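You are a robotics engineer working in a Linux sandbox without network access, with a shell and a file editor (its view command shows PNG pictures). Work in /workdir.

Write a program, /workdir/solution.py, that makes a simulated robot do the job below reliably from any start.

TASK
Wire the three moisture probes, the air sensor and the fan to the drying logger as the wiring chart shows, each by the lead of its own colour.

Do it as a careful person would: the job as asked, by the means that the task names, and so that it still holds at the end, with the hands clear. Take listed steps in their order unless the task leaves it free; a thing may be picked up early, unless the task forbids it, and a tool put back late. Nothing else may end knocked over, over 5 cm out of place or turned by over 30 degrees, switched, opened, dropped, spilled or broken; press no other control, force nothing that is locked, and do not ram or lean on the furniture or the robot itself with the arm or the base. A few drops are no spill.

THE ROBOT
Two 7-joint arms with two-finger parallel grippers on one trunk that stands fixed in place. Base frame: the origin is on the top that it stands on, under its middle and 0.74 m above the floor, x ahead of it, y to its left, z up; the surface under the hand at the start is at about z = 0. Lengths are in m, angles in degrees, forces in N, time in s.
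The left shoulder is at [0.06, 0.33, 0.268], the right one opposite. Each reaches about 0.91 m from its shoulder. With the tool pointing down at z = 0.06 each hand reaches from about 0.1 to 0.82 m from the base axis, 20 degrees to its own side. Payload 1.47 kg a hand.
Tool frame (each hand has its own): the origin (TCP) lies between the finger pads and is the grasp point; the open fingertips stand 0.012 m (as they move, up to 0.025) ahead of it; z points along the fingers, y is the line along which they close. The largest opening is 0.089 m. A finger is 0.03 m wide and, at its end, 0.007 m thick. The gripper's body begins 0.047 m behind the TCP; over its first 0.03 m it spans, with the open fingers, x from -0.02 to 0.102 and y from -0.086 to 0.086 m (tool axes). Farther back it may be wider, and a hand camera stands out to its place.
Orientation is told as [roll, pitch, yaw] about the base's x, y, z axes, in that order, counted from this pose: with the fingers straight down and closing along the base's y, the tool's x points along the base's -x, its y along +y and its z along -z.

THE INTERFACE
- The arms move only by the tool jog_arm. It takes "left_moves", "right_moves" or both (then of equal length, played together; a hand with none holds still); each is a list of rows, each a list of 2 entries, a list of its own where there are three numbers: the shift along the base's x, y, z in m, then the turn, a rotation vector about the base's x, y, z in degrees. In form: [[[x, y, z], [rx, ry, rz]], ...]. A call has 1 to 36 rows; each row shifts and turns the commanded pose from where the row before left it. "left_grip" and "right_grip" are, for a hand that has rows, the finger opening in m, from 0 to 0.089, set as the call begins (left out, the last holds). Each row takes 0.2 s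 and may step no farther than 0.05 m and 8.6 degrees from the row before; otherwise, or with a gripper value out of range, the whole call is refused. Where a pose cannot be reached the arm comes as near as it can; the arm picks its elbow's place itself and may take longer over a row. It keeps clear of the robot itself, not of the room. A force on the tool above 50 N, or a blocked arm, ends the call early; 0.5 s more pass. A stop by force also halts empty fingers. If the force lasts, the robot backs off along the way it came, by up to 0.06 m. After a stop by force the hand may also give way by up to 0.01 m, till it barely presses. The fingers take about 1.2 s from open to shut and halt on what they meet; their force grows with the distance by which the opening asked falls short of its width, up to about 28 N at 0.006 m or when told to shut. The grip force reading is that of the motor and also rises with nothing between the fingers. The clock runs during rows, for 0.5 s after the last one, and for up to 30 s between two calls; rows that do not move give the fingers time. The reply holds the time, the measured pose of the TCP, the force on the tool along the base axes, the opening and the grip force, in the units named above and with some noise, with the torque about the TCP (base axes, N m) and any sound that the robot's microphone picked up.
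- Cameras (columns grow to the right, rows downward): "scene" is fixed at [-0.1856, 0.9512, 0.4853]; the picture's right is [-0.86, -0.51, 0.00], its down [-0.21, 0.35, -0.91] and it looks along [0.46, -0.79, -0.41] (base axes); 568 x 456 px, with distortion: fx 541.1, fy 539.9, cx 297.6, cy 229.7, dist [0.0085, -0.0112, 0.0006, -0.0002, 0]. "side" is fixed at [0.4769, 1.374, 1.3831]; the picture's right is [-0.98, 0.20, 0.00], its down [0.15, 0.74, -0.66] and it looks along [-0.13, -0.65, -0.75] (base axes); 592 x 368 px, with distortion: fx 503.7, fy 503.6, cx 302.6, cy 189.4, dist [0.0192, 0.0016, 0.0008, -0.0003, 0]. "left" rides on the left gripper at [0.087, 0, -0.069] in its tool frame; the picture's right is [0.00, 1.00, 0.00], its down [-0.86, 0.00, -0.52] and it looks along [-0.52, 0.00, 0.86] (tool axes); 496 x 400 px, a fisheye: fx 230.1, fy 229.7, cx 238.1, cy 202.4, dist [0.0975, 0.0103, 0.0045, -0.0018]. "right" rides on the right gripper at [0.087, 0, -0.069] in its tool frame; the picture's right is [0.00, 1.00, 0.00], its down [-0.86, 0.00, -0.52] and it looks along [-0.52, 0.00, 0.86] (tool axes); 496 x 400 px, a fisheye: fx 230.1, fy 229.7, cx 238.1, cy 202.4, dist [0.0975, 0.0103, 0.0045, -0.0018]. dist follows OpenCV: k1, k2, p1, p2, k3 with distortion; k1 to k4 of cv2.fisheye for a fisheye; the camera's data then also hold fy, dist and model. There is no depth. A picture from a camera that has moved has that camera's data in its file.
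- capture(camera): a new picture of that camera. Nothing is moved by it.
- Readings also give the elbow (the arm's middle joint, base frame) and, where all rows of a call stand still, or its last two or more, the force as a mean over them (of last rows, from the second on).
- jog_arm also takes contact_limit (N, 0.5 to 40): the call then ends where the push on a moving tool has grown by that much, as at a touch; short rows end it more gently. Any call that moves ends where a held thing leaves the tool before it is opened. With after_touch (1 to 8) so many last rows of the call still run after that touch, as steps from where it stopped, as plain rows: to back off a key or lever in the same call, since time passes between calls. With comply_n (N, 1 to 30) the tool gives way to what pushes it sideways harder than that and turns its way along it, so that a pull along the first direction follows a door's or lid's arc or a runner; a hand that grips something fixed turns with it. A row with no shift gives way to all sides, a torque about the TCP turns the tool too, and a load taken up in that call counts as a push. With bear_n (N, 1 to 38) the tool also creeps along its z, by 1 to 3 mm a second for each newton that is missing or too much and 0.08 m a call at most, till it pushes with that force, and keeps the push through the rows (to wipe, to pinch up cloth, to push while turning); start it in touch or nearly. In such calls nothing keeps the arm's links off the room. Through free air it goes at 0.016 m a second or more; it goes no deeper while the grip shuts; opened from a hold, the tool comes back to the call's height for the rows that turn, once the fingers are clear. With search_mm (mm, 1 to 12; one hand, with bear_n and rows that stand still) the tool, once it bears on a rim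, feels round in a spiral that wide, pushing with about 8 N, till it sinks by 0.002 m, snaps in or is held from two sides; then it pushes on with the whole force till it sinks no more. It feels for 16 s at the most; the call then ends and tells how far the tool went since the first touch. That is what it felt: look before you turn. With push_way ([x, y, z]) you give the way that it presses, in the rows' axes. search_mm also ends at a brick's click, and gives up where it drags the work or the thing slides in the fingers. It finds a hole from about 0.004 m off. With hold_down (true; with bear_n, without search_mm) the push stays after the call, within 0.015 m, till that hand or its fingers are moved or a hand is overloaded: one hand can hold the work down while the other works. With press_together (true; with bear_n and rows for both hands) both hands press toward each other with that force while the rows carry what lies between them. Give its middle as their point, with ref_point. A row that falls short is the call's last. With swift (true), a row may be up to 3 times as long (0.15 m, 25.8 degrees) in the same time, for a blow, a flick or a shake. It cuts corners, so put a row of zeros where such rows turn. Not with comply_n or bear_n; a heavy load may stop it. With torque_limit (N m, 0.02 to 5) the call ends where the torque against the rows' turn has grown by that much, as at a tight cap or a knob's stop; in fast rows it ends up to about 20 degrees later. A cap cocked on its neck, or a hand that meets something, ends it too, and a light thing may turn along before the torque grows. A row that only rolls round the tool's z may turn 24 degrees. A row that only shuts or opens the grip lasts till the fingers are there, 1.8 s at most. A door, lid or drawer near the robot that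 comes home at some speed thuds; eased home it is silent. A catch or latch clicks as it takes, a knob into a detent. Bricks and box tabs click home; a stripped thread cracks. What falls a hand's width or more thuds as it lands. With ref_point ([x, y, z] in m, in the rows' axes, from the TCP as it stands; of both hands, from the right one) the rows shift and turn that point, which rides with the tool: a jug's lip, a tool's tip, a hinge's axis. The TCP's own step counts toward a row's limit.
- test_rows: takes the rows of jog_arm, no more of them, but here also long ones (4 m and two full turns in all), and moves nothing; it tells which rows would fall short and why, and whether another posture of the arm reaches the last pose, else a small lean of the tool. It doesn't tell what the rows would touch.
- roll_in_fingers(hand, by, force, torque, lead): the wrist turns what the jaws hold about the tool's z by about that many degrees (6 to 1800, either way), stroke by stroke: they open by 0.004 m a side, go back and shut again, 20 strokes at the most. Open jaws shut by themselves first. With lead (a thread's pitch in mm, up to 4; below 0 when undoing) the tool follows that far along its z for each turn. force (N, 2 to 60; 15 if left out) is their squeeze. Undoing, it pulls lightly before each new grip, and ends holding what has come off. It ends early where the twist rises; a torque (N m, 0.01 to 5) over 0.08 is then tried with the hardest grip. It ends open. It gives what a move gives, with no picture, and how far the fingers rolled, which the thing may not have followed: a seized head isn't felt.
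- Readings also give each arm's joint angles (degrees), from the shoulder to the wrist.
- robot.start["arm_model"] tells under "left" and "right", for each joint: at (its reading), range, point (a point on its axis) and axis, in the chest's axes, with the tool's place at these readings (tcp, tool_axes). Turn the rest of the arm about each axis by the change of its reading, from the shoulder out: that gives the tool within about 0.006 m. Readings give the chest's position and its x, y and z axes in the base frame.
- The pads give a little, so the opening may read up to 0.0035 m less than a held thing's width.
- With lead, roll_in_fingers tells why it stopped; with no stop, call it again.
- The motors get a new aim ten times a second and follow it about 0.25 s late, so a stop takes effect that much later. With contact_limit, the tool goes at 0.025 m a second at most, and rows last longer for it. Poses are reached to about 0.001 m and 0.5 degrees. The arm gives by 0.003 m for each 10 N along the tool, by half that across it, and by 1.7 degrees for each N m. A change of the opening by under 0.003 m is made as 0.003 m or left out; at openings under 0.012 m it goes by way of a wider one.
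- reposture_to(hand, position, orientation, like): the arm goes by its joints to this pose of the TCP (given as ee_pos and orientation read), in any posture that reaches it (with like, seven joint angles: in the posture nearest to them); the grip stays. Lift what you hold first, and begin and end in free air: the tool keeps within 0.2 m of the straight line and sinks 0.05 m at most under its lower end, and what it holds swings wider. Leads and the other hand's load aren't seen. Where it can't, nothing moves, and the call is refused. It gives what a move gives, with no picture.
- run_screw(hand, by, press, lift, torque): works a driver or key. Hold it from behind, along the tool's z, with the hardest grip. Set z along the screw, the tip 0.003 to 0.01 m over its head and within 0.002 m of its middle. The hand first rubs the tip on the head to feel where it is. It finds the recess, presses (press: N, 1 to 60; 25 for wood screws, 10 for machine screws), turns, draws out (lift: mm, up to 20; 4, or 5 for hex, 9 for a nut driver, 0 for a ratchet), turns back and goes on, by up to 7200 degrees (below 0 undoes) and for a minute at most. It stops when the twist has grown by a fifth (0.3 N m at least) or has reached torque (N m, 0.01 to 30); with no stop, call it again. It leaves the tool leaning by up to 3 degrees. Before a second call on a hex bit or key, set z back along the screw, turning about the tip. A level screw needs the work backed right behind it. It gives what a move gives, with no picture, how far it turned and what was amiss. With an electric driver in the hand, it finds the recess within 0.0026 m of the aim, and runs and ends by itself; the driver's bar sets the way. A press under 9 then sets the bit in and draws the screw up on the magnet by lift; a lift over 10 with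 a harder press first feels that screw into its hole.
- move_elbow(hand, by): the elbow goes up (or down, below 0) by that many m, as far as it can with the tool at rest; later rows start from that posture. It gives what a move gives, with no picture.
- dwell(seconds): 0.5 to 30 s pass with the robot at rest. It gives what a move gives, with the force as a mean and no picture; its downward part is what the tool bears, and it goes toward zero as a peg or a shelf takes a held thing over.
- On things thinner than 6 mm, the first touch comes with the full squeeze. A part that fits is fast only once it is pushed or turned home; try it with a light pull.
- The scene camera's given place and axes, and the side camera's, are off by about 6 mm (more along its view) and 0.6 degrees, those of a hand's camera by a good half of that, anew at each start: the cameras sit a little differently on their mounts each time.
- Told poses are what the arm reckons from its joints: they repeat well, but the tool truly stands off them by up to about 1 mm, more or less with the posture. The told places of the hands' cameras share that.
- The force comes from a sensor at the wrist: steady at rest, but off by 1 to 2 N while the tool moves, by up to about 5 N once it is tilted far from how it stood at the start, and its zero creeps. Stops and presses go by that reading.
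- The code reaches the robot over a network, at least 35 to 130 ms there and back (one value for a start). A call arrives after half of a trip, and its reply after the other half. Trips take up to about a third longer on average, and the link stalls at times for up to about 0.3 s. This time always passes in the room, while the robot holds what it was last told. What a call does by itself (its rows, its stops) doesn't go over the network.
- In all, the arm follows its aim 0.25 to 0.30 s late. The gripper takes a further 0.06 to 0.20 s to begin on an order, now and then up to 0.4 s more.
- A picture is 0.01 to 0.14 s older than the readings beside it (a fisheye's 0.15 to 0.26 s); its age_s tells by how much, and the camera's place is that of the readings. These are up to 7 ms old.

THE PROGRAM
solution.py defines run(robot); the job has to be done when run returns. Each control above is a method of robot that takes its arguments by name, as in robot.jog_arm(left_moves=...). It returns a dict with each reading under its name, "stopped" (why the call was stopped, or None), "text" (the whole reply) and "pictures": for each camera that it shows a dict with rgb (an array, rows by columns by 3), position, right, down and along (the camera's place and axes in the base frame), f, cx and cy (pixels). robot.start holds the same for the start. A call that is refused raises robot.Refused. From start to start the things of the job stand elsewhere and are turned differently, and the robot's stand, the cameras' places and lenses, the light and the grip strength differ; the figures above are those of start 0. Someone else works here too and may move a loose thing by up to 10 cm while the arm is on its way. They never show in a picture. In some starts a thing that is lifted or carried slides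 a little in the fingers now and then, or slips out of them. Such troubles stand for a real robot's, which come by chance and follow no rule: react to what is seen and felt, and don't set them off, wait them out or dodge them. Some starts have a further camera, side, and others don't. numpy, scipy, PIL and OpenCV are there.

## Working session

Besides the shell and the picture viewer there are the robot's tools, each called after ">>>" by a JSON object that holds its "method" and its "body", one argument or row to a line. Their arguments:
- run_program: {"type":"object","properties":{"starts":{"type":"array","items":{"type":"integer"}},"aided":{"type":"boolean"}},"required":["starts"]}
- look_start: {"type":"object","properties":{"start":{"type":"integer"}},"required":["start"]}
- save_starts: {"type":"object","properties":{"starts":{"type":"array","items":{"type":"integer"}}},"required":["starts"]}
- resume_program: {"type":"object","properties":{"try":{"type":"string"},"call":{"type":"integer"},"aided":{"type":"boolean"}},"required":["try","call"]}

Start 0 reads:
time: 0.0
left_ee_pos: [0.3636, 0.5021, 0.3799]
left_orientation: [0.1, 0.0, 0.0]
left_force: [0.0, 0.0, 0.0]
left_torque: [0.0, 0.0, 0.0]
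left_width: 0.0889
left_finger_force: 0.2
left_joint angles: [-41.2, -24.4, 8.8, 115.3, 3.5, 88.8, 146.7]
left_elbow: [0.01, 0.2749, 0.5559]
right_ee_pos: [0.3883, 0.0486, 0.2992]
right_orientation: [0.0, 0.0, 0.0]
right_force: [0.0, 0.0, 0.0]
right_torque: [0.0, 0.0, 0.0]
right_width: 0.0889
right_finger_force: 0.0
right_joint angles: [44.0, 4.3, 5.3, 100.1, -0.4, 75.6, -130.6]
right_elbow: [0.11, -0.2749, 0.556]
chest position: [-0.0, 0.0001, 0.268]
chest axes: [[1.0, 0.0, 0.0], [0.0, 1.0, 0.0], [0.0, 0.0, 1.0]]
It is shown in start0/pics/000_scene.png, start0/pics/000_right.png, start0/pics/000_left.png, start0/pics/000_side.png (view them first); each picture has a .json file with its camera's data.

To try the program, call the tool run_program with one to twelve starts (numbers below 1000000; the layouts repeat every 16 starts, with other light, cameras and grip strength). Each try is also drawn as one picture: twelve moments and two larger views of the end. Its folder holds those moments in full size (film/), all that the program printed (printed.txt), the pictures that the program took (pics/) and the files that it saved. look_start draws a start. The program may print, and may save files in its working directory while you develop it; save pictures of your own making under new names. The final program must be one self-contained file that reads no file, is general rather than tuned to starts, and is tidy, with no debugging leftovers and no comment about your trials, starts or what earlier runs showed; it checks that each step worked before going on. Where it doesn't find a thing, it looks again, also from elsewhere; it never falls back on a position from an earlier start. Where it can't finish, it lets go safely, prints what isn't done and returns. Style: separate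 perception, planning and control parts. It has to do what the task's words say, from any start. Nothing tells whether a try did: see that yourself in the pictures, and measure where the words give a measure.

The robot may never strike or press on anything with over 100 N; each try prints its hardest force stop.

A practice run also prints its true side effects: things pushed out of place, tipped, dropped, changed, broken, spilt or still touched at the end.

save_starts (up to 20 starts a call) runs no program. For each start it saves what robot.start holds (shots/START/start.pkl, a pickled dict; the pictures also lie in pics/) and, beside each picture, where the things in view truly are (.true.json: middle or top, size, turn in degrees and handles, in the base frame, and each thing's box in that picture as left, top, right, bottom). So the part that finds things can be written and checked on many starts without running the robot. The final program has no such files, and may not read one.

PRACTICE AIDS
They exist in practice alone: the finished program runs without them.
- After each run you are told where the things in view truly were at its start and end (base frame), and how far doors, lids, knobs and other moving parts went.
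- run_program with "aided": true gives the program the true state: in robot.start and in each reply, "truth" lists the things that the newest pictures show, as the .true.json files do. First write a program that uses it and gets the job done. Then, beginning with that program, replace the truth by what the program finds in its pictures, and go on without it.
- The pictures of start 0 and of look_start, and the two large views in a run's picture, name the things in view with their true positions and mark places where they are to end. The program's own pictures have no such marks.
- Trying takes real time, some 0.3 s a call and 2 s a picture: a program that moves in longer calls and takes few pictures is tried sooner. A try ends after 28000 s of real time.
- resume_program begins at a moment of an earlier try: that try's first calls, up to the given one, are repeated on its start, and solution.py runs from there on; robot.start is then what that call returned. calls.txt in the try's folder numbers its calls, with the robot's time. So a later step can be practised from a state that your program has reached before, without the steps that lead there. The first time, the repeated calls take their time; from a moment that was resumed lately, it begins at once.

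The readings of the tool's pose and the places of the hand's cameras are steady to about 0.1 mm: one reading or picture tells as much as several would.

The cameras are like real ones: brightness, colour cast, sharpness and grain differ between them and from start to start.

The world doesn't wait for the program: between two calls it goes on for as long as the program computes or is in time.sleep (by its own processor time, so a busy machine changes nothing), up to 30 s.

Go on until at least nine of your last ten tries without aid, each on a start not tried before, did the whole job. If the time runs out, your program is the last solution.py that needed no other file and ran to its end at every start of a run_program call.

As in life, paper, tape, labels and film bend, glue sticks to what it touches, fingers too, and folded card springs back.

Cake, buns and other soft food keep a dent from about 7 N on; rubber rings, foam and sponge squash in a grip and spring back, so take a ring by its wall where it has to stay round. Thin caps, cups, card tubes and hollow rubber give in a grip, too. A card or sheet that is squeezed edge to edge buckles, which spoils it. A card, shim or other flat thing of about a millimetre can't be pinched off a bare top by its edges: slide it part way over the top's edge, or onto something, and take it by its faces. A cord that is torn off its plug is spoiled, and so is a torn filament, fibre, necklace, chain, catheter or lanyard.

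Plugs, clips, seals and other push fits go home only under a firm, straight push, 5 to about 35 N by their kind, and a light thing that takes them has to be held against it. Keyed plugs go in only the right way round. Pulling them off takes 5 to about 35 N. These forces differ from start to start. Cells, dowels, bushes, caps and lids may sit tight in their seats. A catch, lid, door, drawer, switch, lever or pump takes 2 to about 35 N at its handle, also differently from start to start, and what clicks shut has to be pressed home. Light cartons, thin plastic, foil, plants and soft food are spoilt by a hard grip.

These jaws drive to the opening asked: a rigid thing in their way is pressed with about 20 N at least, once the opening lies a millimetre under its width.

```bash
cd /workdir; ls -laR . | head -50; for f in start0/pics/*.json; do echo $f; cat $f; echo; done; nproc; free -g; python3 -V; pip list 2>/dev/null
```

```text
.:
total 16
drwxr-xr-x  4 agent agent 4096 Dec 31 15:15 .
drwxr-xr-x 22 root  root  4096 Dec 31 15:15 ..
drwxr-xr-x  2 agent agent 4096 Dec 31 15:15 pics
drwxr-xr-x  3 agent agent 4096 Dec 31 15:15 start0

./pics:
total 8
drwxr-xr-x 2 agent agent 4096 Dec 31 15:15 .
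drwxr-xr-x 4 agent agent 4096 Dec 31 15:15 ..

./start0:
total 12
drwxr-xr-x 3 agent agent 4096 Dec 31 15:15 .
drwxr-xr-x 4 agent agent 4096 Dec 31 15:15 ..
drwxr-xr-x 2 agent agent 4096 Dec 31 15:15 pics

./start0/pics:
total 1260
drwxr-xr-x 2 agent agent   4096 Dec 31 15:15 .
drwxr-xr-x 3 agent agent   4096 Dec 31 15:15 ..
-rw-r--r-- 1 agent agent    270 Jan  1  1970 000_left.json
-rw-r--r-- 1 agent agent 309969 Jan  1  1970 000_left.png
-rw-r--r-- 1 agent agent    264 Jan  1  1970 000_right.json
-rw-r--r-- 1 agent agent 272036 Jan  1  1970 000_right.png
-rw-r--r-- 1 agent agent    279 Jan  1  1970 000_scene.json
-rw-r--r-- 1 agent agent 397182 Jan  1  1970 000_scene.png
-rw-r--r-- 1 agent agent    274 Jan  1  1970 000_side.json
-rw-r--r-- 1 agent agent 280228 Jan  1  1970 000_side.png
start0/pics/000_left.json
{"position": [0.2771, 0.5024, 0.4489], "right": [0.0008, 1.0, 0.0029], "down": [0.8552, -0.0023, 0.5183], "along": [0.5183, 0.002, -0.8552], "f": 230.1, "cx": 238.1, "cy": 202.4, "fy": 229.7, "dist": [0.0975, 0.0103, 0.0045, -0.0018], "model": "fisheye", "age_s": 0.255}
start0/pics/000_right.json
{"position": [0.3018, 0.0489, 0.3681], "right": [0.0001, 1.0, 0.0], "down": [0.855, -0.0001, 0.5186], "along": [0.5186, -0.0, -0.855], "f": 230.1, "cx": 238.1, "cy": 202.4, "fy": 229.7, "dist": [0.0975, 0.0103, 0.0045, -0.0018], "model": "fisheye", "age_s": 0.188}
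start0/pics/000_scene.json
{"position": [-0.1856, 0.9512, 0.4853], "right": [-0.8613, -0.5082, 0.0], "down": [-0.2087, 0.3536, -0.9118], "along": [0.4634, -0.7853, -0.4106], "f": 541.1, "cx": 297.6, "cy": 229.7, "fy": 539.9, "dist": [0.0085, -0.0112, 0.0006, -0.0002, 0], "model": "radial", "age_s": 0.131}
start0/pics/000_side.json
{"position": [0.4769, 1.374, 1.3831], "right": [-0.9806, 0.1961, 0.0], "down": [0.147, 0.7353, -0.6616], "along": [-0.1297, -0.6488, -0.7498], "f": 503.7, "cx": 302.6, "cy": 189.4, "fy": 503.6, "dist": [0.0192, 0.0016, 0.0008, -0.0003, 0], "model": "radial", "age_s": 0.123}
2
               total        used        free      shared  buff/cache   available
Mem:               3           0           3           0           0           3
Swap:              0           0           0
Python 3.13.15
```

View /workdir/start0/pics/000_scene.png

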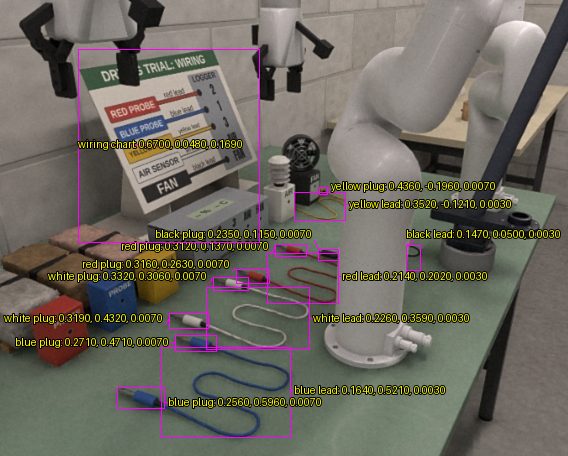

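View /workdir/start0/pics/000_right.png

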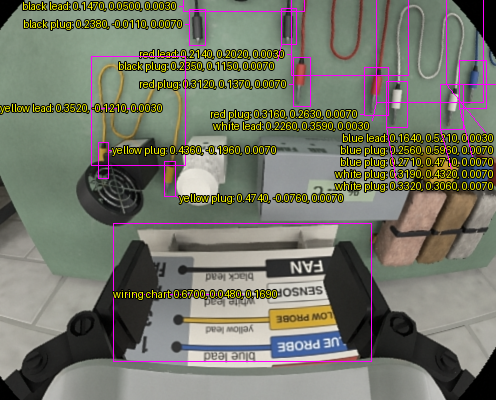

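View /workdir/start0/pics/000_left.png

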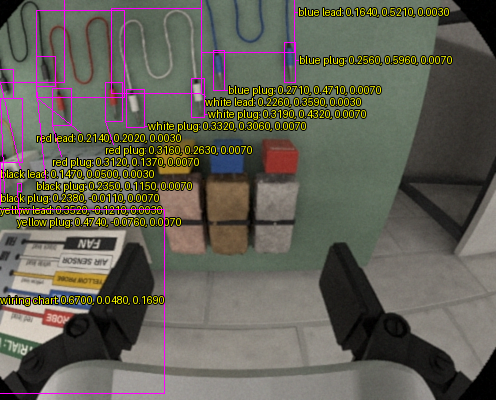

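View /workdir/start0/pics/000_side.png

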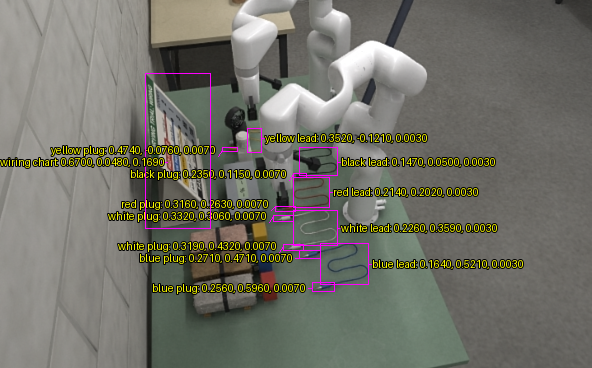

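>>> {"method": "save_starts", "body": {
  "starts": [0,1,2,3,4,5,6,7,8,9,10,11,12,13,14,15]
}}

```text
shots/0: start.pkl, pics/000_scene.true.json, pics/000_right.true.json, pics/000_left.true.json, pics/000_side.true.json
shots/1: start.pkl, pics/000_scene.true.json, pics/000_right.true.json, pics/000_left.true.json, pics/000_side.true.json
shots/2: start.pkl, pics/000_scene.true.json, pics/000_right.true.json, pics/000_left.true.json, pics/000_side.true.json
shots/3: start.pkl, pics/000_scene.true.json, pics/000_right.true.json, pics/000_left.true.json, pics/000_side.true.json
shots/4: start.pkl, pics/000_scene.true.json, pics/000_right.true.json, pics/000_left.true.json, pics/000_side.true.json
shots/5: start.pkl, pics/000_scene.true.json, pics/000_right.true.json, pics/000_left.true.json, pics/000_side.true.json
shots/6: start.pkl, pics/000_scene.true.json, pics/000_right.true.json, pics/000_left.true.json, pics/000_side.true.json
shots/7: start.pkl, pics/000_scene.true.json, pics/000_right.true.json, pics/000_left.true.json, pics/000_side.true.json
shots/8: start.pkl, pics/000_scene.true.json, pics/000_right.true.json, pics/000_left.true.json, pics/000_side.true.json
shots/9: start.pkl, pics/000_scene.true.json, pics/000_right.true.json, pics/000_left.true.json, pics/000_side.true.json
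shots/10: start.pkl, pics/000_scene.true.json, pics/000_right.true.json, pics/000_left.true.json, pics/000_side.true.json
shots/11: start.pkl, pics/000_scene.true.json, pics/000_right.true.json, pics/000_left.true.json, pics/000_side.true.json
shots/12: start.pkl, pics/000_scene.true.json, pics/000_right.true.json, pics/000_left.true.json, pics/000_side.true.json
shots/13: start.pkl, pics/000_scene.true.json, pics/000_right.true.json, pics/000_left.true.json, pics/000_side.true.json
shots/14: start.pkl, pics/000_scene.true.json, pics/000_right.true.json, pics/000_left.true.json, pics/000_side.true.json
shots/15: start.pkl, pics/000_scene.true.json, pics/000_right.true.json, pics/000_left.true.json, pics/000_side.true.json
```

```bash
cd /workdir; ls shots/0 shots/0/pics; cat shots/0/pics/000_scene.true.json; echo; cat shots/0/pics/000_right.true.json; echo; python3 -c "
import pickle
d=pickle.load(open('shots/0/start.pkl','rb'))
for k,v in d.items():
    if k=='pictures':
        for c,p in v.items(): print(c,{a:(b if a!='rgb' else b.shape) for a,b in p.items()})
    else: print(k,v)
"; python3 -c "import cv2,scipy,numpy,PIL;print(cv2.__version__,scipy.__version__,numpy.__version__,PIL.__version__)"; python3 -c "import matplotlib"; python3 -c "import torch"; python3 -c "import sklearn"; which gcc g++ cc; fc-list | head
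```

```text
shots/0:
pics
start.pkl

shots/0/pics:
000_left.json
000_left.png
000_left.true.json
000_right.json
000_right.png
000_right.true.json
000_scene.json
000_scene.png
000_scene.true.json
000_side.json
000_side.png
000_side.true.json
{"time_s": 0.0, "things": [{"name": "blue lead", "centre": [0.164, 0.521, 0.003], "corners": [[0.106, 0.574, 0.002], [0.12, 0.456, 0.002], [0.238, 0.467, 0.007], [0.223, 0.592, 0.007]], "top_z": 0.007, "box": [161, 347, 290, 437]}, {"name": "blue plug", "centre": [0.256, 0.596, 0.007], "size": [0.014, 0.014, 0.07], "yaw": -83.0, "tilt": 90, "foot_top_z": [0.0, 0.015], "box": [117, 387, 164, 408]}, {"name": "blue plug", "centre": [0.271, 0.471, 0.007], "size": [0.014, 0.014, 0.07], "yaw": -83.0, "tilt": 90, "foot_top_z": [0.0, 0.015], "box": [175, 335, 216, 351]}, {"name": "white lead", "centre": [0.226, 0.359, 0.003], "corners": [[0.17, 0.412, 0.002], [0.183, 0.297, 0.002], [0.299, 0.303, 0.007], [0.286, 0.428, 0.007]], "top_z": 0.007, "box": [206, 287, 309, 349]}, {"name": "white plug", "centre": [0.319, 0.432, 0.007], "size": [0.014, 0.014, 0.07], "yaw": -84.0, "tilt": 90, "foot_top_z": [0.0, 0.015], "box": [169, 313, 208, 328]}, {"name": "white plug", "centre": [0.332, 0.306, 0.007], "size": [0.014, 0.014, 0.07], "yaw": -84.0, "tilt": 90, "foot_top_z": [0.0, 0.015], "box": [213, 277, 248, 290]}, {"name": "red lead", "centre": [0.214, 0.202, 0.003], "corners": [[0.163, 0.264, 0.002], [0.159, 0.143, 0.002], [0.279, 0.138, 0.007], [0.283, 0.264, 0.007]], "top_z": 0.007, "box": [267, 253, 338, 303]}, {"name": "red plug", "centre": [0.316, 0.263, 0.007], "size": [0.014, 0.014, 0.07], "yaw": -91.0, "tilt": 90, "foot_top_z": [0.0, 0.014], "box": [236, 269, 269, 283]}, {"name": "red plug", "centre": [0.312, 0.137, 0.007], "size": [0.014,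 0.014, 0.07], "yaw": -91.0, "tilt": 90, "foot_top_z": [0.0, 0.015], "box": [275, 244, 306, 256]}, {"name": "black lead", "centre": [0.147, 0.05, 0.003], "corners": [[0.095, 0.108, 0.002], [0.099, -0.009, 0.002], [0.215, -0.011, 0.007], [0.213, 0.115, 0.007]], "top_z": 0.007, "box": [406, 245, 420, 270]}, {"name": "black plug", "centre": [0.235, 0.115, 0.007], "size": [0.014, 0.014, 0.05], "yaw": -89.0, "tilt": 90, "foot_top_z": [0.0, 0.014], "box": [318, 249, 338, 260]}, {"name": "black plug", "centre": [0.238, -0.011, 0.007], "size": [0.014, 0.014, 0.05], "yaw": -89.0, "tilt": 90, "foot_top_z": [0.0, 0.015]}, {"name": "yellow lead", "centre": [0.352, -0.121, 0.003], "corners": [[0.282, -0.162, 0.002], [0.404, -0.186, 0.007], [0.442, -0.066, 0.007], [0.331, -0.046, 0.002]], "top_z": 0.007, "box": [294, 192, 345, 220]}, {"name": "yellow plug", "centre": [0.474, -0.076, 0.007], "size": [0.014, 0.014, 0.07], "yaw": -108.0, "tilt": 90, "foot_top_z": [0.0, 0.015]}, {"name": "yellow plug", "centre": [0.436, -0.196, 0.007], "size": [0.014, 0.014, 0.07], "yaw": -108.0, "tilt": 90, "foot_top_z": [0.0, 0.015], "box": [319, 187, 327, 194]}, {"name": "wiring chart", "centre": [0.67, 0.048, 0.169], "size": [0.42, 0.17, 0.337], "yaw": -88.0, "tilt": 0, "foot_top_z": [0.0, 0.337], "box": [78, 49, 259, 242]}]}
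{"time_s": 0.0, "things": [{"name": "blue lead", "centre": [0.164, 0.521, 0.003], "corners": [[0.106, 0.574, 0.002], [0.12, 0.456, 0.002], [0.238, 0.467, 0.007], [0.223, 0.592, 0.007]], "top_z": 0.007, "box": [446, -22, 524, 84]}, {"name": "blue plug", "centre": [0.256, 0.596, 0.007], "size": [0.014, 0.014, 0.07], "yaw": -83.0, "tilt": 90, "foot_top_z": [0.0, 0.015], "box": [499, 65, 526, 113]}, {"name": "blue plug", "centre": [0.271, 0.471, 0.007], "size": [0.014, 0.014, 0.07], "yaw": -83.0, "tilt": 90, "foot_top_z": [0.0, 0.015], "box": [459, 60, 486, 108]}, {"name": "white lead", "centre": [0.226, 0.359, 0.003], "corners": [[0.17, 0.412, 0.002], [0.183, 0.297, 0.002], [0.299, 0.303, 0.007], [0.286, 0.428, 0.007]], "top_z": 0.007, "box": [376, -10, 483, 102]}, {"name": "white plug", "centre": [0.319, 0.432, 0.007], "size": [0.014, 0.014, 0.07], "yaw": -84.0, "tilt": 90, "foot_top_z": [0.0, 0.015], "box": [440, 84, 463, 129]}, {"name": "white plug", "centre": [0.332, 0.306, 0.007], "size": [0.014, 0.014, 0.07], "yaw": -84.0, "tilt": 90, "foot_top_z": [0.0, 0.015], "box": [386, 81, 407, 127]}, {"name": "red lead", "centre": [0.214, 0.202, 0.003], "corners": [[0.163, 0.264, 0.002], [0.159, 0.143, 0.002], [0.279, 0.138, 0.007], [0.283, 0.264, 0.007]], "top_z": 0.007, "box": [291, -32, 408, 75]}, {"name": "red plug", "centre": [0.316, 0.263, 0.007], "size": [0.014, 0.014, 0.07], "yaw": -91.0, "tilt": 90, "foot_top_z": [0.0, 0.014], "box": [364, 67, 388, 115]}, {"name": "red plug", "centre": [0.312, 0.137, 0.007], "size": [0.014, 0.014, 0.07], "yaw": -91.0, "tilt": 90, "foot_top_z": [0.0, 0.015], "box": [293, 57, 310, 106]}, {"name": "black lead", "centre": [0.147, 0.05, 0.003], "corners": [[0.095, 0.108, 0.002], [0.099, -0.009, 0.002], [0.215, -0.011, 0.007], [0.213, 0.115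, 0.007]], "top_z": 0.007, "box": [183, -77, 304, 11]}, {"name": "black plug", "centre": [0.235, 0.115, 0.007], "size": [0.014, 0.014, 0.05], "yaw": -89.0, "tilt": 90, "foot_top_z": [0.0, 0.014], "box": [281, 8, 296, 44]}, {"name": "black plug", "centre": [0.238, -0.011, 0.007], "size": [0.014, 0.014, 0.05], "yaw": -89.0, "tilt": 90, "foot_top_z": [0.0, 0.015], "box": [189, 9, 205, 45]}, {"name": "yellow lead", "centre": [0.352, -0.121, 0.003], "corners": [[0.282, -0.162, 0.002], [0.404, -0.186, 0.007], [0.442, -0.066, 0.007], [0.331, -0.046, 0.002]], "top_z": 0.007, "box": [91, 56, 185, 165]}, {"name": "yellow plug", "centre": [0.474, -0.076, 0.007], "size": [0.014, 0.014, 0.07], "yaw": -108.0, "tilt": 90, "foot_top_z": [0.0, 0.015], "box": [164, 161, 175, 196]}, {"name": "yellow plug", "centre": [0.436, -0.196, 0.007], "size": [0.014, 0.014, 0.07], "yaw": -108.0, "tilt": 90, "foot_top_z": [0.0, 0.015], "box": [98, 142, 108, 178]}, {"name": "wiring chart", "centre": [0.67, 0.048, 0.169], "size": [0.42, 0.17, 0.337], "yaw": -88.0, "tilt": 0, "foot_top_z": [0.0, 0.337], "box": [113, 223, 371, 361]}]}
stopped None
text time: 0.0
left_ee_pos: [0.3636, 0.5021, 0.3799]
left_orientation: [0.1, 0.0, 0.0]
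left_force: [0.0, 0.0, 0.0]
left_torque: [0.0, 0.0, 0.0]
left_width: 0.0889
left_finger_force: 0.2
left_joint angles: [-41.2, -24.4, 8.8, 115.3, 3.5, 88.8, 146.7]
left_elbow: [0.01, 0.2749, 0.5559]
right_ee_pos: [0.3883, 0.0486, 0.2992]
right_orientation: [0.0, 0.0, 0.0]
right_force: [0.0, 0.0, 0.0]
right_torque: [0.0, 0.0, 0.0]
right_width: 0.0889
right_finger_force: 0.0
right_joint angles: [44.0, 4.3, 5.3, 100.1, -0.4, 75.6, -130.6]
right_elbow: [0.11, -0.2749, 0.556]
chest position: [-0.0, 0.0001, 0.268]
chest axes: [[1.0, 0.0, 0.0], [0.0, 1.0, 0.0], [0.0, 0.0, 1.0]]
time 0.0
left_ee_pos [0.3636, 0.5021, 0.3799]
left_orientation [0.1, 0.0, 0.0]
left_force [0.0, 0.0, 0.0]
left_torque [0.0, 0.0, 0.0]
left_width 0.0889
left_finger_force 0.2
left_joint angles [-41.2, -24.4, 8.8, 115.3, 3.5, 88.8, 146.7]
left_elbow [0.01, 0.2749, 0.5559]
right_ee_pos [0.3883, 0.0486, 0.2992]
right_orientation [0.0, 0.0, 0.0]
right_force [0.0, 0.0, 0.0]
right_torque [0.0, 0.0, 0.0]
right_width 0.0889
right_finger_force 0.0
right_joint angles [44.0, 4.3, 5.3, 100.1, -0.4, 75.6, -130.6]
right_elbow [0.11, -0.2749, 0.556]
chest position [-0.0, 0.0001, 0.268]
chest axes [[1.0, 0.0, 0.0], [0.0, 1.0, 0.0], [0.0, 0.0, 1.0]]
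scene {'position': array([-0.1856,  0.9512,  0.4853]), 'right': array([-0.8613, -0.5082,  0.    ]), 'down': array([-0.2087,  0.3536, -0.9118]), 'along': array([ 0.4634, -0.7853, -0.4106]), 'f': 541.1, 'cx': 297.6, 'cy': 229.7, 'fy': 539.9, 'dist': array([ 0.0085, -0.0112,  0.0006, -0.0002,  0.    ]), 'model': 'radial', 'age_s': 0.131, 'rgb': (456, 568, 3)}
right {'position': array([0.3018, 0.0489, 0.3681]), 'right': array([1.e-04, 1.e+00, 0.e+00]), 'down': array([ 8.550e-01, -1.000e-04,  5.186e-01]), 'along': array([ 0.5186, -0.    , -0.855 ]), 'f': 230.1, 'cx': 238.1, 'cy': 202.4, 'fy': 229.7, 'dist': array([ 0.0975,  0.0103,  0.0045, -0.0018]), 'model': 'fisheye', 'age_s': 0.188, 'rgb': (400, 496, 3)}
left {'position': array([0.2771, 0.5024, 0.4489]), 'right': array([8.0e-04, 1.0e+00, 2.9e-03]), 'down': array([ 0.8552, -0.0023,  0.5183]), 'along': array([ 0.5183,  0.002 , -0.8552]), 'f': 230.1, 'cx': 238.1, 'cy': 202.4, 'fy': 229.7, 'dist': array([ 0.0975,  0.0103,  0.0045, -0.0018]), 'model': 'fisheye', 'age_s': 0.255, 'rgb': (400, 496, 3)}
side {'position': array([0.4769, 1.374 , 1.3831]), 'right': array([-0.9806,  0.1961,  0.    ]), 'down': array([ 0.147 ,  0.7353, -0.6616]), 'along': array([-0.1297, -0.6488, -0.7498]), 'f': 503.7, 'cx': 302.6, 'cy': 189.4, 'fy': 503.6, 'dist': array([ 0.0192,  0.0016,  0.0008, -0.0003,  0.    ]), 'model': 'radial', 'age_s': 0.123, 'rgb': (368, 592, 3)}
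arm_model {'left': {'at': [-41.19, -24.42, 8.78, 115.34, 3.51, 88.76, 146.74], 'range': [[-175.0, 175.0], [-116.0, 118.0], [-175.0, 175.0], [-3.0, 181.0], [-175.0, 175.0], [-95.0, 178.0], [-175.0, 175.0]], 'point': [[0.06, 0.33, 0.0], [0.06, 0.33, 0.0], [-0.0312, 0.2502, 0.2668], [0.0097, 0.2753, 0.2883], [0.3, 0.4599, 0.3586], [0.3, 0.4599, 0.3586], [0.3636, 0.5018, 0.2617]], 'axis': [[0.0, 0.0, -1.0], [-0.6586, 0.7525, 0.0], [0.3111, 0.2723, -0.9105], [-0.5462, 0.8353, 0.0631], [-0.8361, -0.5483, 0.0205], [-0.5483, 0.8363, 0.0019], [0.0001, -0.0022, 1.0]], 'slides': [False, False, False, False, False, False, False], 'tcp': [0.3636, 0.5021, 0.1119], 'tool_axes': [[-1.0, 0.0001, 0.0001], [0.0001, 1.0, 0.0022], [-0.0001, 0.0022, -1.0]]}, 'right': {'at': [44.01, 4.3, 5.3, 100.12, -0.45, 75.63, -130.63], 'range': [[-175.0, 175.0], [-116.0, 118.0], [-175.0, 175.0], [-3.0, 181.0], [-175.0, 175.0], [-95.0, 178.0], [-175.0, 175.0]], 'point': [[0.06, -0.33, 0.0], [0.06, -0.33, 0.0], [0.0758, -0.3147, 0.2922], [0.1099, -0.275, 0.2883], [0.3388, -0.0089, 0.2782], [0.3388, -0.0089, 0.2782], [0.3882, 0.0487, 0.1812]], 'axis': [[0.0, 0.0, 1.0], [-0.6948, 0.7192, 0.0], [0.0539, 0.0521, 0.9972], [-0.7581, 0.6521, 0.0069], [0.6304, 0.7354, -0.2487], [-0.7594, 0.6507, -0.0006], [0.0002, -0.0008, -1.0]], 'slides': [False, False, False, False, False, False, False], 'tcp': [0.3883, 0.0486, 0.0314], 'tool_axes': [[-1.0, -0.0007, -0.0002], [-0.0007, 1.0, -0.0008], [0.0002, -0.0008, -1.0]]}}
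4.12.0 1.16.1 2.3.5 12.3.0Traceback (most recent call last):
  File "<string>", line 1, in <module>
    import matplotlib
ModuleNotFoundError: No module named 'matplotlib'
Traceback (most recent call last):
  File "<string>", line 1, in <module>
    import torch
ModuleNotFoundError: No module named 'torch'
Traceback (most recent call last):
  File "<string>", line 1, in <module>
    import sklearn
ModuleNotFoundError: No module named 'sklearn'
which: no gcc in (/usr/local/sbin:/usr/local/bin:/usr/sbin:/usr/bin:/sbin:/bin)
which: no g++ in (/usr/local/sbin:/usr/local/bin:/usr/sbin:/usr/bin:/sbin:/bin)
which: no cc in (/usr/local/sbin:/usr/local/bin:/usr/sbin:/usr/bin:/sbin:/bin)
bash: fc-list: command not found
```

```bash
cd /workdir; mkdir -p tmp; cat > montage.py <<'E'
import sys,cv2,numpy as np
def montage(files,out,cols,scale=1.0,labels=None):
    ims=[cv2.imread(f) if isinstance(f,str) else f for f in files]
    ims=[cv2.resize(i,None,fx=scale,fy=scale,interpolation=cv2.INTER_CUBIC if scale>1 else cv2.INTER_AREA) for i in ims]
    H=max(i.shape[0] for i in ims);W=max(i.shape[1] for i in ims)
    rows=(len(ims)+cols-1)//cols
    M=np.zeros((rows*H,cols*W,3),np.uint8)
    for k,i in enumerate(ims):
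        r,c=divmod(k,cols);M[r*H:r*H+i.shape[0],c*W:c*W+i.shape[1]]=i
        t=labels[k] if labels else (files[k][-30:] if isinstance(files[k],str) else str(k))
        cv2.putText(M,t,(c*W+4,r*H+14),0,0.45,(0,255,255),1)
    cv2.imwrite(out,M)
if __name__=='__main__':
    montage(sys.argv[4:],sys.argv[1],int(sys.argv[2]),float(sys.argv[3]))
E
python3 montage.py tmp/a.png 3 1 shots/{0,1,2,3,4,5}/pics/000_scene.png; python3 montage.py tmp/b.png 3 1 shots/{6,7,8,9,10,11}/pics/000_scene.png;  python3 montage.py tmp/c.png 2 1 shots/{12,13,14,15}/pics/000_scene.png
```

```text
(no output)
```

View /workdir/tmp/a.png

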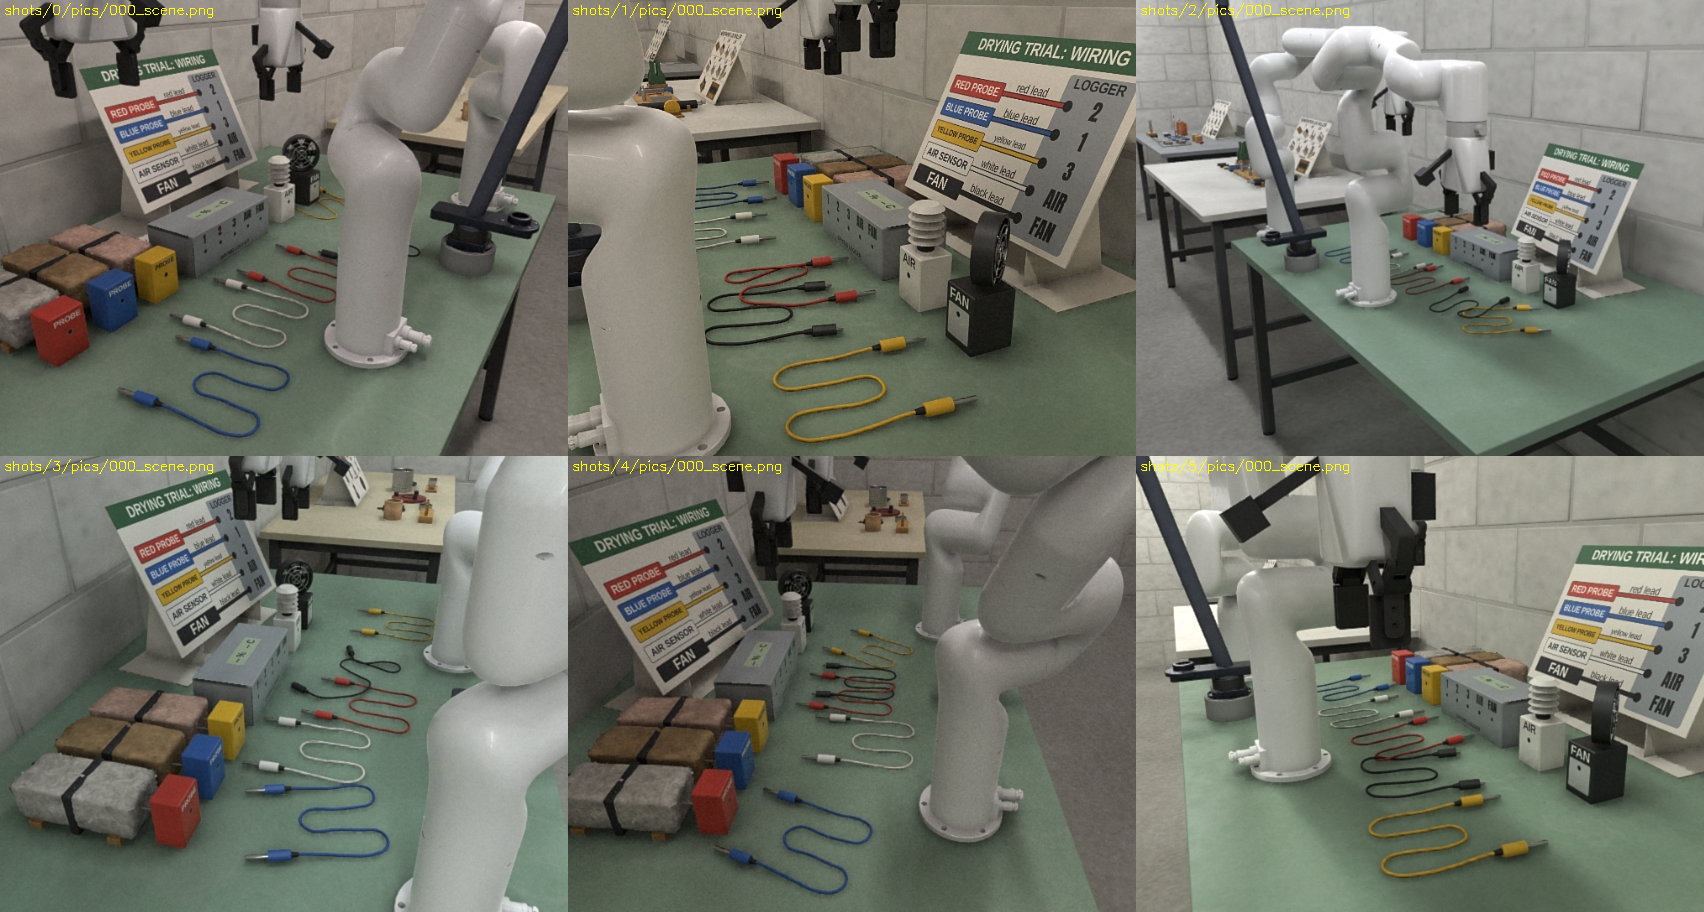

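View /workdir/tmp/b.png

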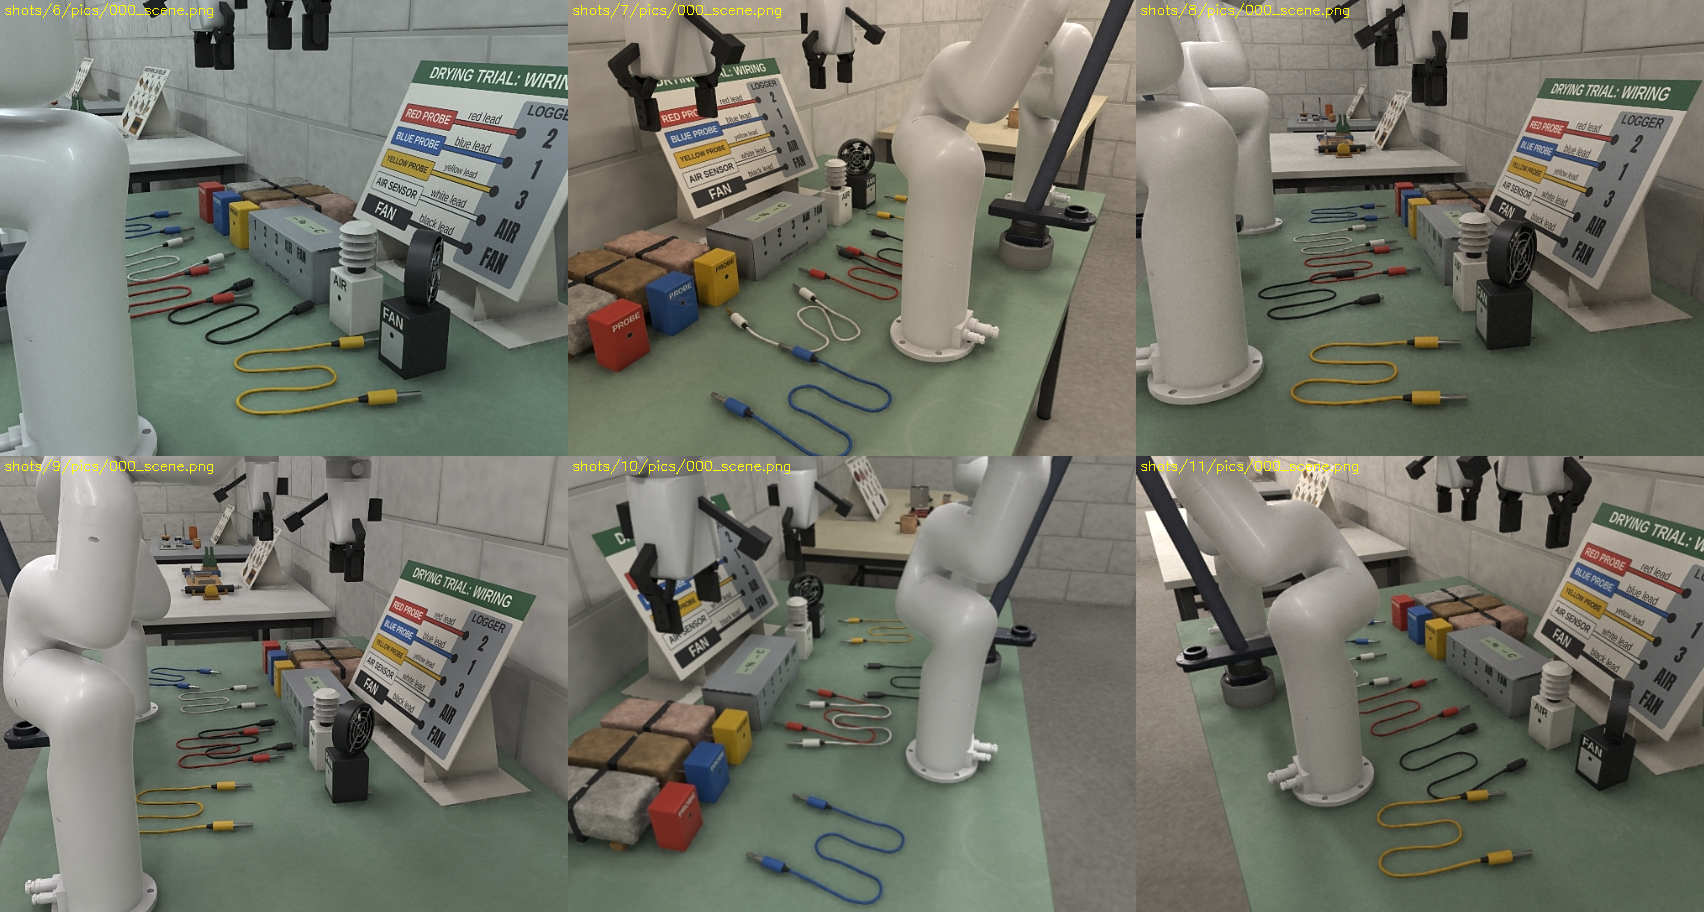

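View /workdir/tmp/c.png

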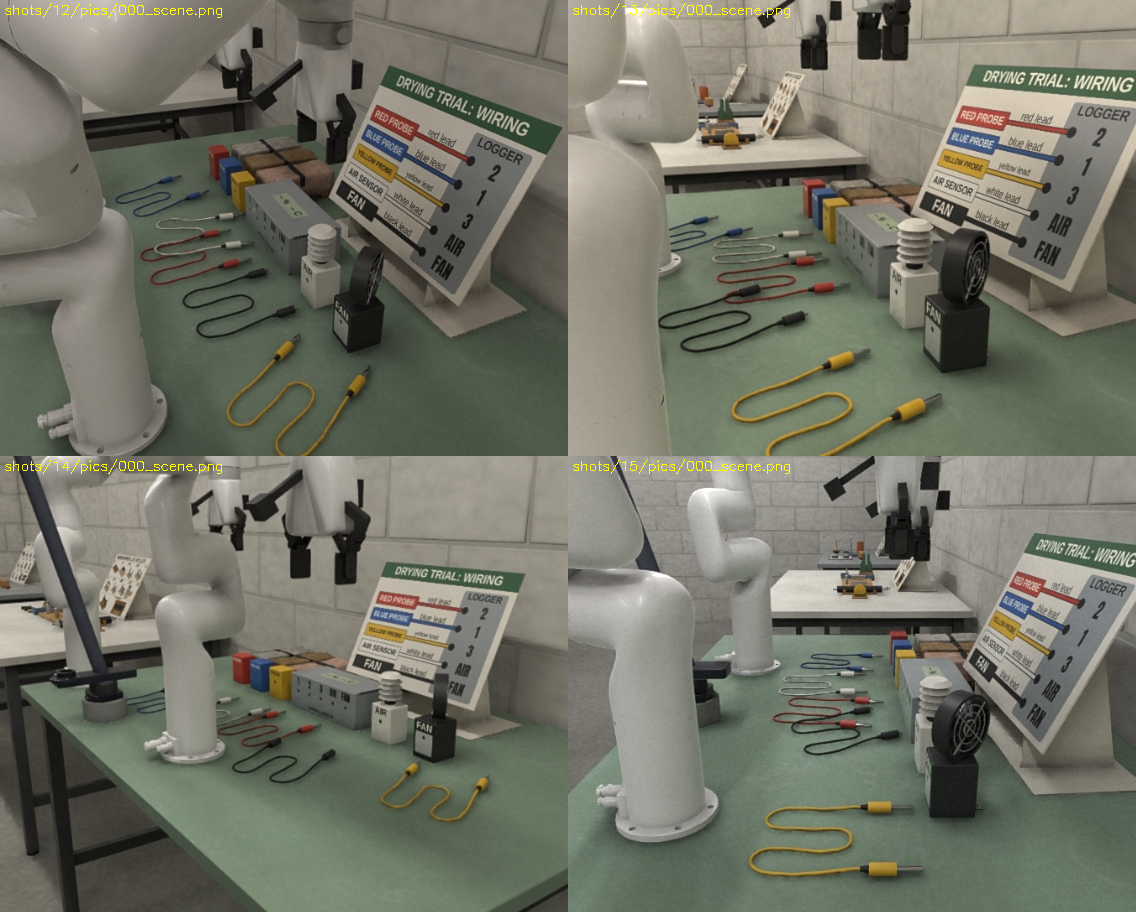

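```bash
cd /workdir; cat > summ.py <<'E'
import json,glob,pickle,sys
for s in map(int,sys.argv[1:]):
    T={}
    for f in glob.glob(f'shots/{s}/pics/*.true.json'):
        for t in json.load(open(f))['things']:
            T[(t['name'],tuple(t['centre']))]=t
    d=pickle.load(open(f'shots/{s}/start.pkl','rb'))
    print('==',s,d['left_ee_pos'],d['left_orientation'],d['right_ee_pos'],d['right_orientation'],d['chest position'],list(d['pictures']), d['pictures']['left']['rgb'].shape, d['pictures']['left']['f'])
    print('  ','; '.join(f"{k[0].split()[0]} {k[1][0]:.3f},{k[1][1]:.3f},{k[1][2]:.3f} {t.get('yaw'):.0f}/{t.get('tilt')}" for k,t in sorted(T.items()) if 'lead' not in k[0]))
E
python3 summ.py $(seq 0 15)
```

```text
== 0 [0.3636, 0.5021, 0.3799] [0.1, 0.0, 0.0] [0.3883, 0.0486, 0.2992] [0.0, 0.0, 0.0] [-0.0, 0.0001, 0.268] ['scene', 'right', 'left', 'side'] (400, 496, 3) 230.1
   black 0.235,0.115,0.007 -89/90; black 0.238,-0.011,0.007 -89/90; blue 0.256,0.596,0.007 -83/90; blue 0.271,0.471,0.007 -83/90; red 0.312,0.137,0.007 -91/90; red 0.316,0.263,0.007 -91/90; white 0.319,0.432,0.007 -84/90; white 0.332,0.306,0.007 -84/90; wiring 0.670,0.048,0.169 -88/0; yellow 0.436,-0.196,0.007 -108/90; yellow 0.474,-0.076,0.007 -108/90
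== 1 [0.4474, 0.2181, 0.28] [0.1, 0.1, 0.0] [0.369, -0.1325, 0.3397] [-0.1, 0.0, 0.0] [0.0001, 0.0002, 0.2681] ['scene', 'right', 'left', 'side'] (400, 496, 3) 230.1
   black 0.267,-0.225,0.007 -105/90; black 0.300,-0.103,0.007 -105/90; blue 0.344,0.326,0.007 -100/90; blue 0.365,0.450,0.007 -100/90; red 0.337,-0.154,0.007 -96/90; red 0.350,-0.028,0.007 -96/90; white 0.275,0.113,0.007 -100/90; white 0.296,0.237,0.007 -100/90; wiring 0.647,-0.097,0.169 -89/0; yellow 0.324,-0.418,0.007 -96/90; yellow 0.337,-0.292,0.007 -96/90
== 2 [0.3193, -0.0266, 0.3824] [0.0, 0.0, 0.0] [0.0689, -0.7303, 0.3073] [0.0, -0.1, -0.1] [0.0, -0.0001, 0.2679] ['scene', 'right', 'left', 'side'] (400, 496, 3) 230.1
   black 0.278,-0.424,0.007 -71/90; black 0.320,-0.543,0.008 -73/88; blue 0.256,0.102,0.007 -83/90; blue 0.271,-0.023,0.007 -83/90; red 0.306,-0.236,0.007 -88/90; red 0.310,-0.362,0.007 -88/90; white 0.284,-0.077,0.007 -87/90; white 0.291,-0.202,0.007 -87/90; yellow 0.270,-0.717,0.007 -123/90; yellow 0.337,-0.609,0.007 -124/90
== 3 [0.3915, -0.0105, 0.3804] [0.0, 0.0, 0.1] [0.4135, -0.332, 0.301] [0.0, 0.0, 0.2] [0.0, 0.0, 0.268] ['scene', 'right', 'left', 'side'] (400, 496, 3) 230.1
   black 0.280,-0.300,0.007 -161/90; black 0.352,-0.120,0.007 -120/90; blue 0.284,0.295,0.007 -71/90; blue 0.326,0.176,0.007 -71/90; red 0.283,-0.165,0.007 -95/90; red 0.294,-0.039,0.007 -95/90; white 0.349,0.124,0.007 -88/90; white 0.353,-0.002,0.007 -88/90; wiring 0.619,-0.296,0.169 -99/0; yellow 0.265,-0.532,0.007 -90/90; yellow 0.265,-0.406,0.007 -90/90
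== 4 [0.3576, 0.1612, 0.3524] [-0.1, -0.1, 0.1] [0.3469, -0.1817, 0.3535] [-0.1, 0.0, 0.3] [0.0, -0.0002, 0.2681] ['scene', 'right', 'left', 'side'] (400, 496, 3) 230.1
   black 0.316,-0.104,0.007 -91/90; black 0.319,0.021,0.007 -88/90; blue 0.338,0.326,0.007 -108/90; blue 0.377,0.445,0.007 -108/90; red 0.328,-0.058,0.007 -98/90; red 0.335,0.066,0.007 -96/90; white 0.287,0.105,0.007 -92/90; white 0.291,0.231,0.007 -92/90; wiring 0.621,-0.082,0.169 -106/0; yellow 0.265,-0.292,0.007 -118/90; yellow 0.324,-0.181,0.007 -118/90
== 5 [0.388, -0.0515, 0.3118] [0.0, -0.1, 0.0] [0.0683, -0.7304, 0.2875] [0.0, 0.0, 0.0] [-0.0002, 0.0001, 0.2678] ['scene', 'right', 'left', 'side'] (400, 496, 3) 230.1
   black 0.276,-0.529,0.007 -103/90; black 0.301,-0.408,0.007 -103/90; blue 0.327,0.156,0.007 -77/90; blue 0.356,0.033,0.007 -77/90; red 0.336,-0.236,0.007 -83/90; red 0.349,-0.360,0.007 -83/90; white 0.319,-0.058,0.007 -86/90; white 0.328,-0.184,0.007 -86/90; yellow 0.251,-0.701,0.007 -96/90; yellow 0.264,-0.576,0.007 -96/90
== 6 [0.3594, 0.1552, 0.3364] [0.0, 0.0, 0.0] [0.3657, -0.1395, 0.3693] [0.0, 0.0, 0.0] [0.0, -0.0, 0.268] ['scene', 'right', 'left', 'side'] (400, 496, 3) 230.1
   black 0.337,-0.013,0.007 -70/90; black 0.381,-0.131,0.007 -69/90; blue 0.326,0.316,0.007 -94/90; blue 0.336,0.442,0.007 -94/90; red 0.300,-0.052,0.007 -93/89; red 0.304,0.074,0.007 -87/90; white 0.307,0.241,0.007 -72/90; white 0.345,0.121,0.007 -72/90; wiring 0.655,-0.139,0.169 -93/0; yellow 0.361,-0.376,0.007 -106/90; yellow 0.397,-0.255,0.007 -106/90
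== 7 [0.367, 0.4713, 0.327] [0.0, 0.0, 0.0] [0.3855, 0.0695, 0.3267] [0.0, 0.0, 0.0] [-0.0001, 0.0001, 0.268] ['scene', 'right', 'left', 'side'] (400, 496, 3) 230.1
   black 0.299,0.034,0.007 -95/90; black 0.309,0.155,0.007 -104/90; blue 0.209,0.462,0.007 -95/90; blue 0.219,0.588,0.007 -95/90; red 0.313,0.135,0.007 -98/90; red 0.321,0.252,0.007 -93/90; white 0.297,0.319,0.007 -112/90; white 0.344,0.435,0.007 -112/90; wiring 0.666,0.047,0.169 -93/0; yellow 0.348,-0.066,0.007 -84/90; yellow 0.361,-0.191,0.007 -84/90
== 8 [0.3516, 0.1734, 0.3726] [-0.1, -0.1, -0.1] [0.3717, -0.1241, 0.3122] [0.1, 0.0, -0.1] [0.0001, -0.0002, 0.268] ['scene', 'right', 'left', 'side'] (400, 496, 3) 230.1
   black 0.239,-0.042,0.007 -76/89; black 0.269,-0.164,0.007 -76/90; blue 0.339,0.331,0.007 -94/90; blue 0.349,0.457,0.007 -94/90; red 0.331,0.078,0.007 -86/90; red 0.341,-0.048,0.007 -86/90; white 0.302,0.250,0.007 -78/90; white 0.327,0.126,0.007 -78/90; wiring 0.625,-0.118,0.169 -86/0; yellow 0.308,-0.446,0.007 -102/90; yellow 0.335,-0.323,0.007 -102/90
== 9 [0.3773, 0.4098, 0.3813] [0.0, -0.1, 0.0] [0.4618, 0.0275, 0.352] [0.0, 0.0, 0.0] [-0.0001, 0.0, 0.268] ['scene', 'right', 'left', 'side'] (400, 496, 3) 230.1
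   black 0.348,0.200,0.007 -83/90; black 0.362,0.074,0.007 -84/90; blue 0.193,0.474,0.007 -119/90; blue 0.254,0.584,0.007 -119/90; red 0.318,0.159,0.007 -90/90; red 0.320,0.032,0.007 -89/90; white 0.328,0.435,0.007 -88/90; white 0.332,0.309,0.007 -88/90; wiring 0.633,0.026,0.169 -84/0; yellow 0.229,-0.190,0.007 -97/90; yellow 0.246,-0.065,0.007 -97/90
== 10 [0.3785, 0.5171, 0.3361] [0.0, 0.0, 0.0] [0.387, 0.0588, 0.2812] [0.0, 0.0, 0.0] [-0.0, -0.0001, 0.2679] ['scene', 'right', 'left', 'side'] (400, 496, 3) 230.1
   black 0.212,0.156,0.007 -79/90; black 0.235,0.032,0.007 -79/90; blue 0.252,0.482,0.007 -102/90; blue 0.279,0.605,0.007 -102/90; red 0.324,0.170,0.007 -97/90; red 0.350,0.298,0.007 -94/90; white 0.305,0.343,0.007 -76/90; white 0.329,0.219,0.007 -78/90; wiring 0.631,0.055,0.169 -97/0; yellow 0.311,-0.085,0.007 -74/90; yellow 0.346,-0.207,0.007 -74/90
== 11 [0.4629, -0.0074, 0.3181] [-0.1, -0.1, 0.0] [0.3288, -0.4274, 0.3713] [0.0, 0.0, 0.1] [0.0001, 0.0, 0.2682] ['scene', 'right', 'left', 'side'] (400, 496, 3) 230.1
   black 0.312,-0.316,0.007 -84/90; black 0.325,-0.442,0.007 -84/90; blue 0.295,0.125,0.007 -119/90; blue 0.356,0.235,0.007 -119/90; red 0.319,-0.126,0.007 -89/90; red 0.321,-0.252,0.007 -89/90; white 0.256,-0.082,0.007 -99/90; white 0.275,0.042,0.007 -99/90; wiring 0.624,-0.368,0.169 -100/0; yellow 0.203,-0.589,0.007 -107/90; yellow 0.241,-0.476,0.007 -109/90
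== 12 [0.4192, 0.1959, 0.2799] [0.0, 0.0, 0.0] [0.4187, -0.1977, 0.2904] [0.0, 0.0, 0.1] [0.0, -0.0, 0.2682] ['scene', 'right', 'left', 'side'] (400, 496, 3) 230.1
   black 0.345,-0.094,0.007 -88/90; black 0.350,-0.220,0.007 -88/90; blue 0.291,0.398,0.007 -72/90; blue 0.331,0.279,0.007 -71/90; red 0.318,0.083,0.007 -89/90; red 0.320,-0.043,0.007 -89/90; white 0.347,0.019,0.007 -101/90; white 0.371,0.143,0.007 -101/90; wiring 0.649,-0.172,0.169 -89/0; yellow 0.318,-0.300,0.007 -58/90; yellow 0.385,-0.407,0.007 -58/90
== 13 [0.4105, 0.5101, 0.3367] [0.0, 0.1, 0.0] [0.3897, 0.0407, 0.3622] [-0.1, 0.0, 0.0] [-0.0002, 0.0002, 0.2678] ['scene', 'right', 'left', 'side'] (400, 496, 3) 230.1
   black 0.219,0.156,0.007 -69/90; black 0.263,0.039,0.007 -69/90; blue 0.178,0.590,0.007 -61/90; blue 0.239,0.479,0.007 -61/90; red 0.338,0.260,0.007 -89/90; red 0.340,0.134,0.007 -89/90; white 0.333,0.298,0.007 -96/90; white 0.345,0.423,0.007 -96/90; wiring 0.649,0.106,0.169 -83/0; yellow 0.303,-0.090,0.007 -71/90; yellow 0.344,-0.209,0.007 -71/90
== 14 [0.3195, -0.0257, 0.3825] [0.0, 0.0, 0.1] [0.0685, -0.7304, 0.38] [0.0, 0.0, 0.0] [-0.0001, 0.0001, 0.2681] ['scene', 'right', 'left', 'side'] (400, 496, 3) 230.1
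   black 0.210,-0.394,0.007 -68/90; black 0.258,-0.510,0.007 -68/90; blue 0.214,0.106,0.007 -83/90; blue 0.231,-0.019,0.007 -83/90; red 0.314,-0.236,0.007 -87/90; red 0.321,-0.362,0.007 -87/90; white 0.283,-0.074,0.007 -84/90; white 0.296,-0.200,0.007 -84/90; yellow 0.343,-0.652,0.007 -66/90; yellow 0.394,-0.767,0.007 -66/90
== 15 [0.4372, 0.1538, 0.2972] [0.0, 0.0, 0.1] [0.3696, -0.1311, 0.3262] [0.0, 0.0, 0.0] [0.0001, 0.0, 0.2681] ['scene', 'right', 'left', 'side'] (400, 496, 3) 230.1
   black 0.320,0.020,0.007 -68/90; black 0.366,-0.097,0.007 -68/90; blue 0.321,0.300,0.007 -104/90; blue 0.351,0.423,0.007 -104/90; red 0.303,-0.049,0.007 -103/90; red 0.332,0.074,0.007 -103/90; white 0.300,0.257,0.007 -90/90; white 0.301,0.131,0.007 -90/90; wiring 0.627,-0.080,0.169 -87/0; yellow 0.343,-0.456,0.007 -91/90; yellow 0.346,-0.330,0.007 -91/90
```

```bash
cd /workdir; python3 montage.py tmp/a.png 4 1 shots/{1,2,3,4,5,14}/pics/000_{left,right}.png; python3 - <<'E'
import cv2
im=cv2.imread('/workdir/shots/1/pics/000_scene.png')
cv2.imwrite('/workdir/tmp/b.png',cv2.resize(im[130:450,120:480],None,fx=4,fy=4,interpolation=cv2.INTER_CUBIC))
E
```

```text
(no output)
```

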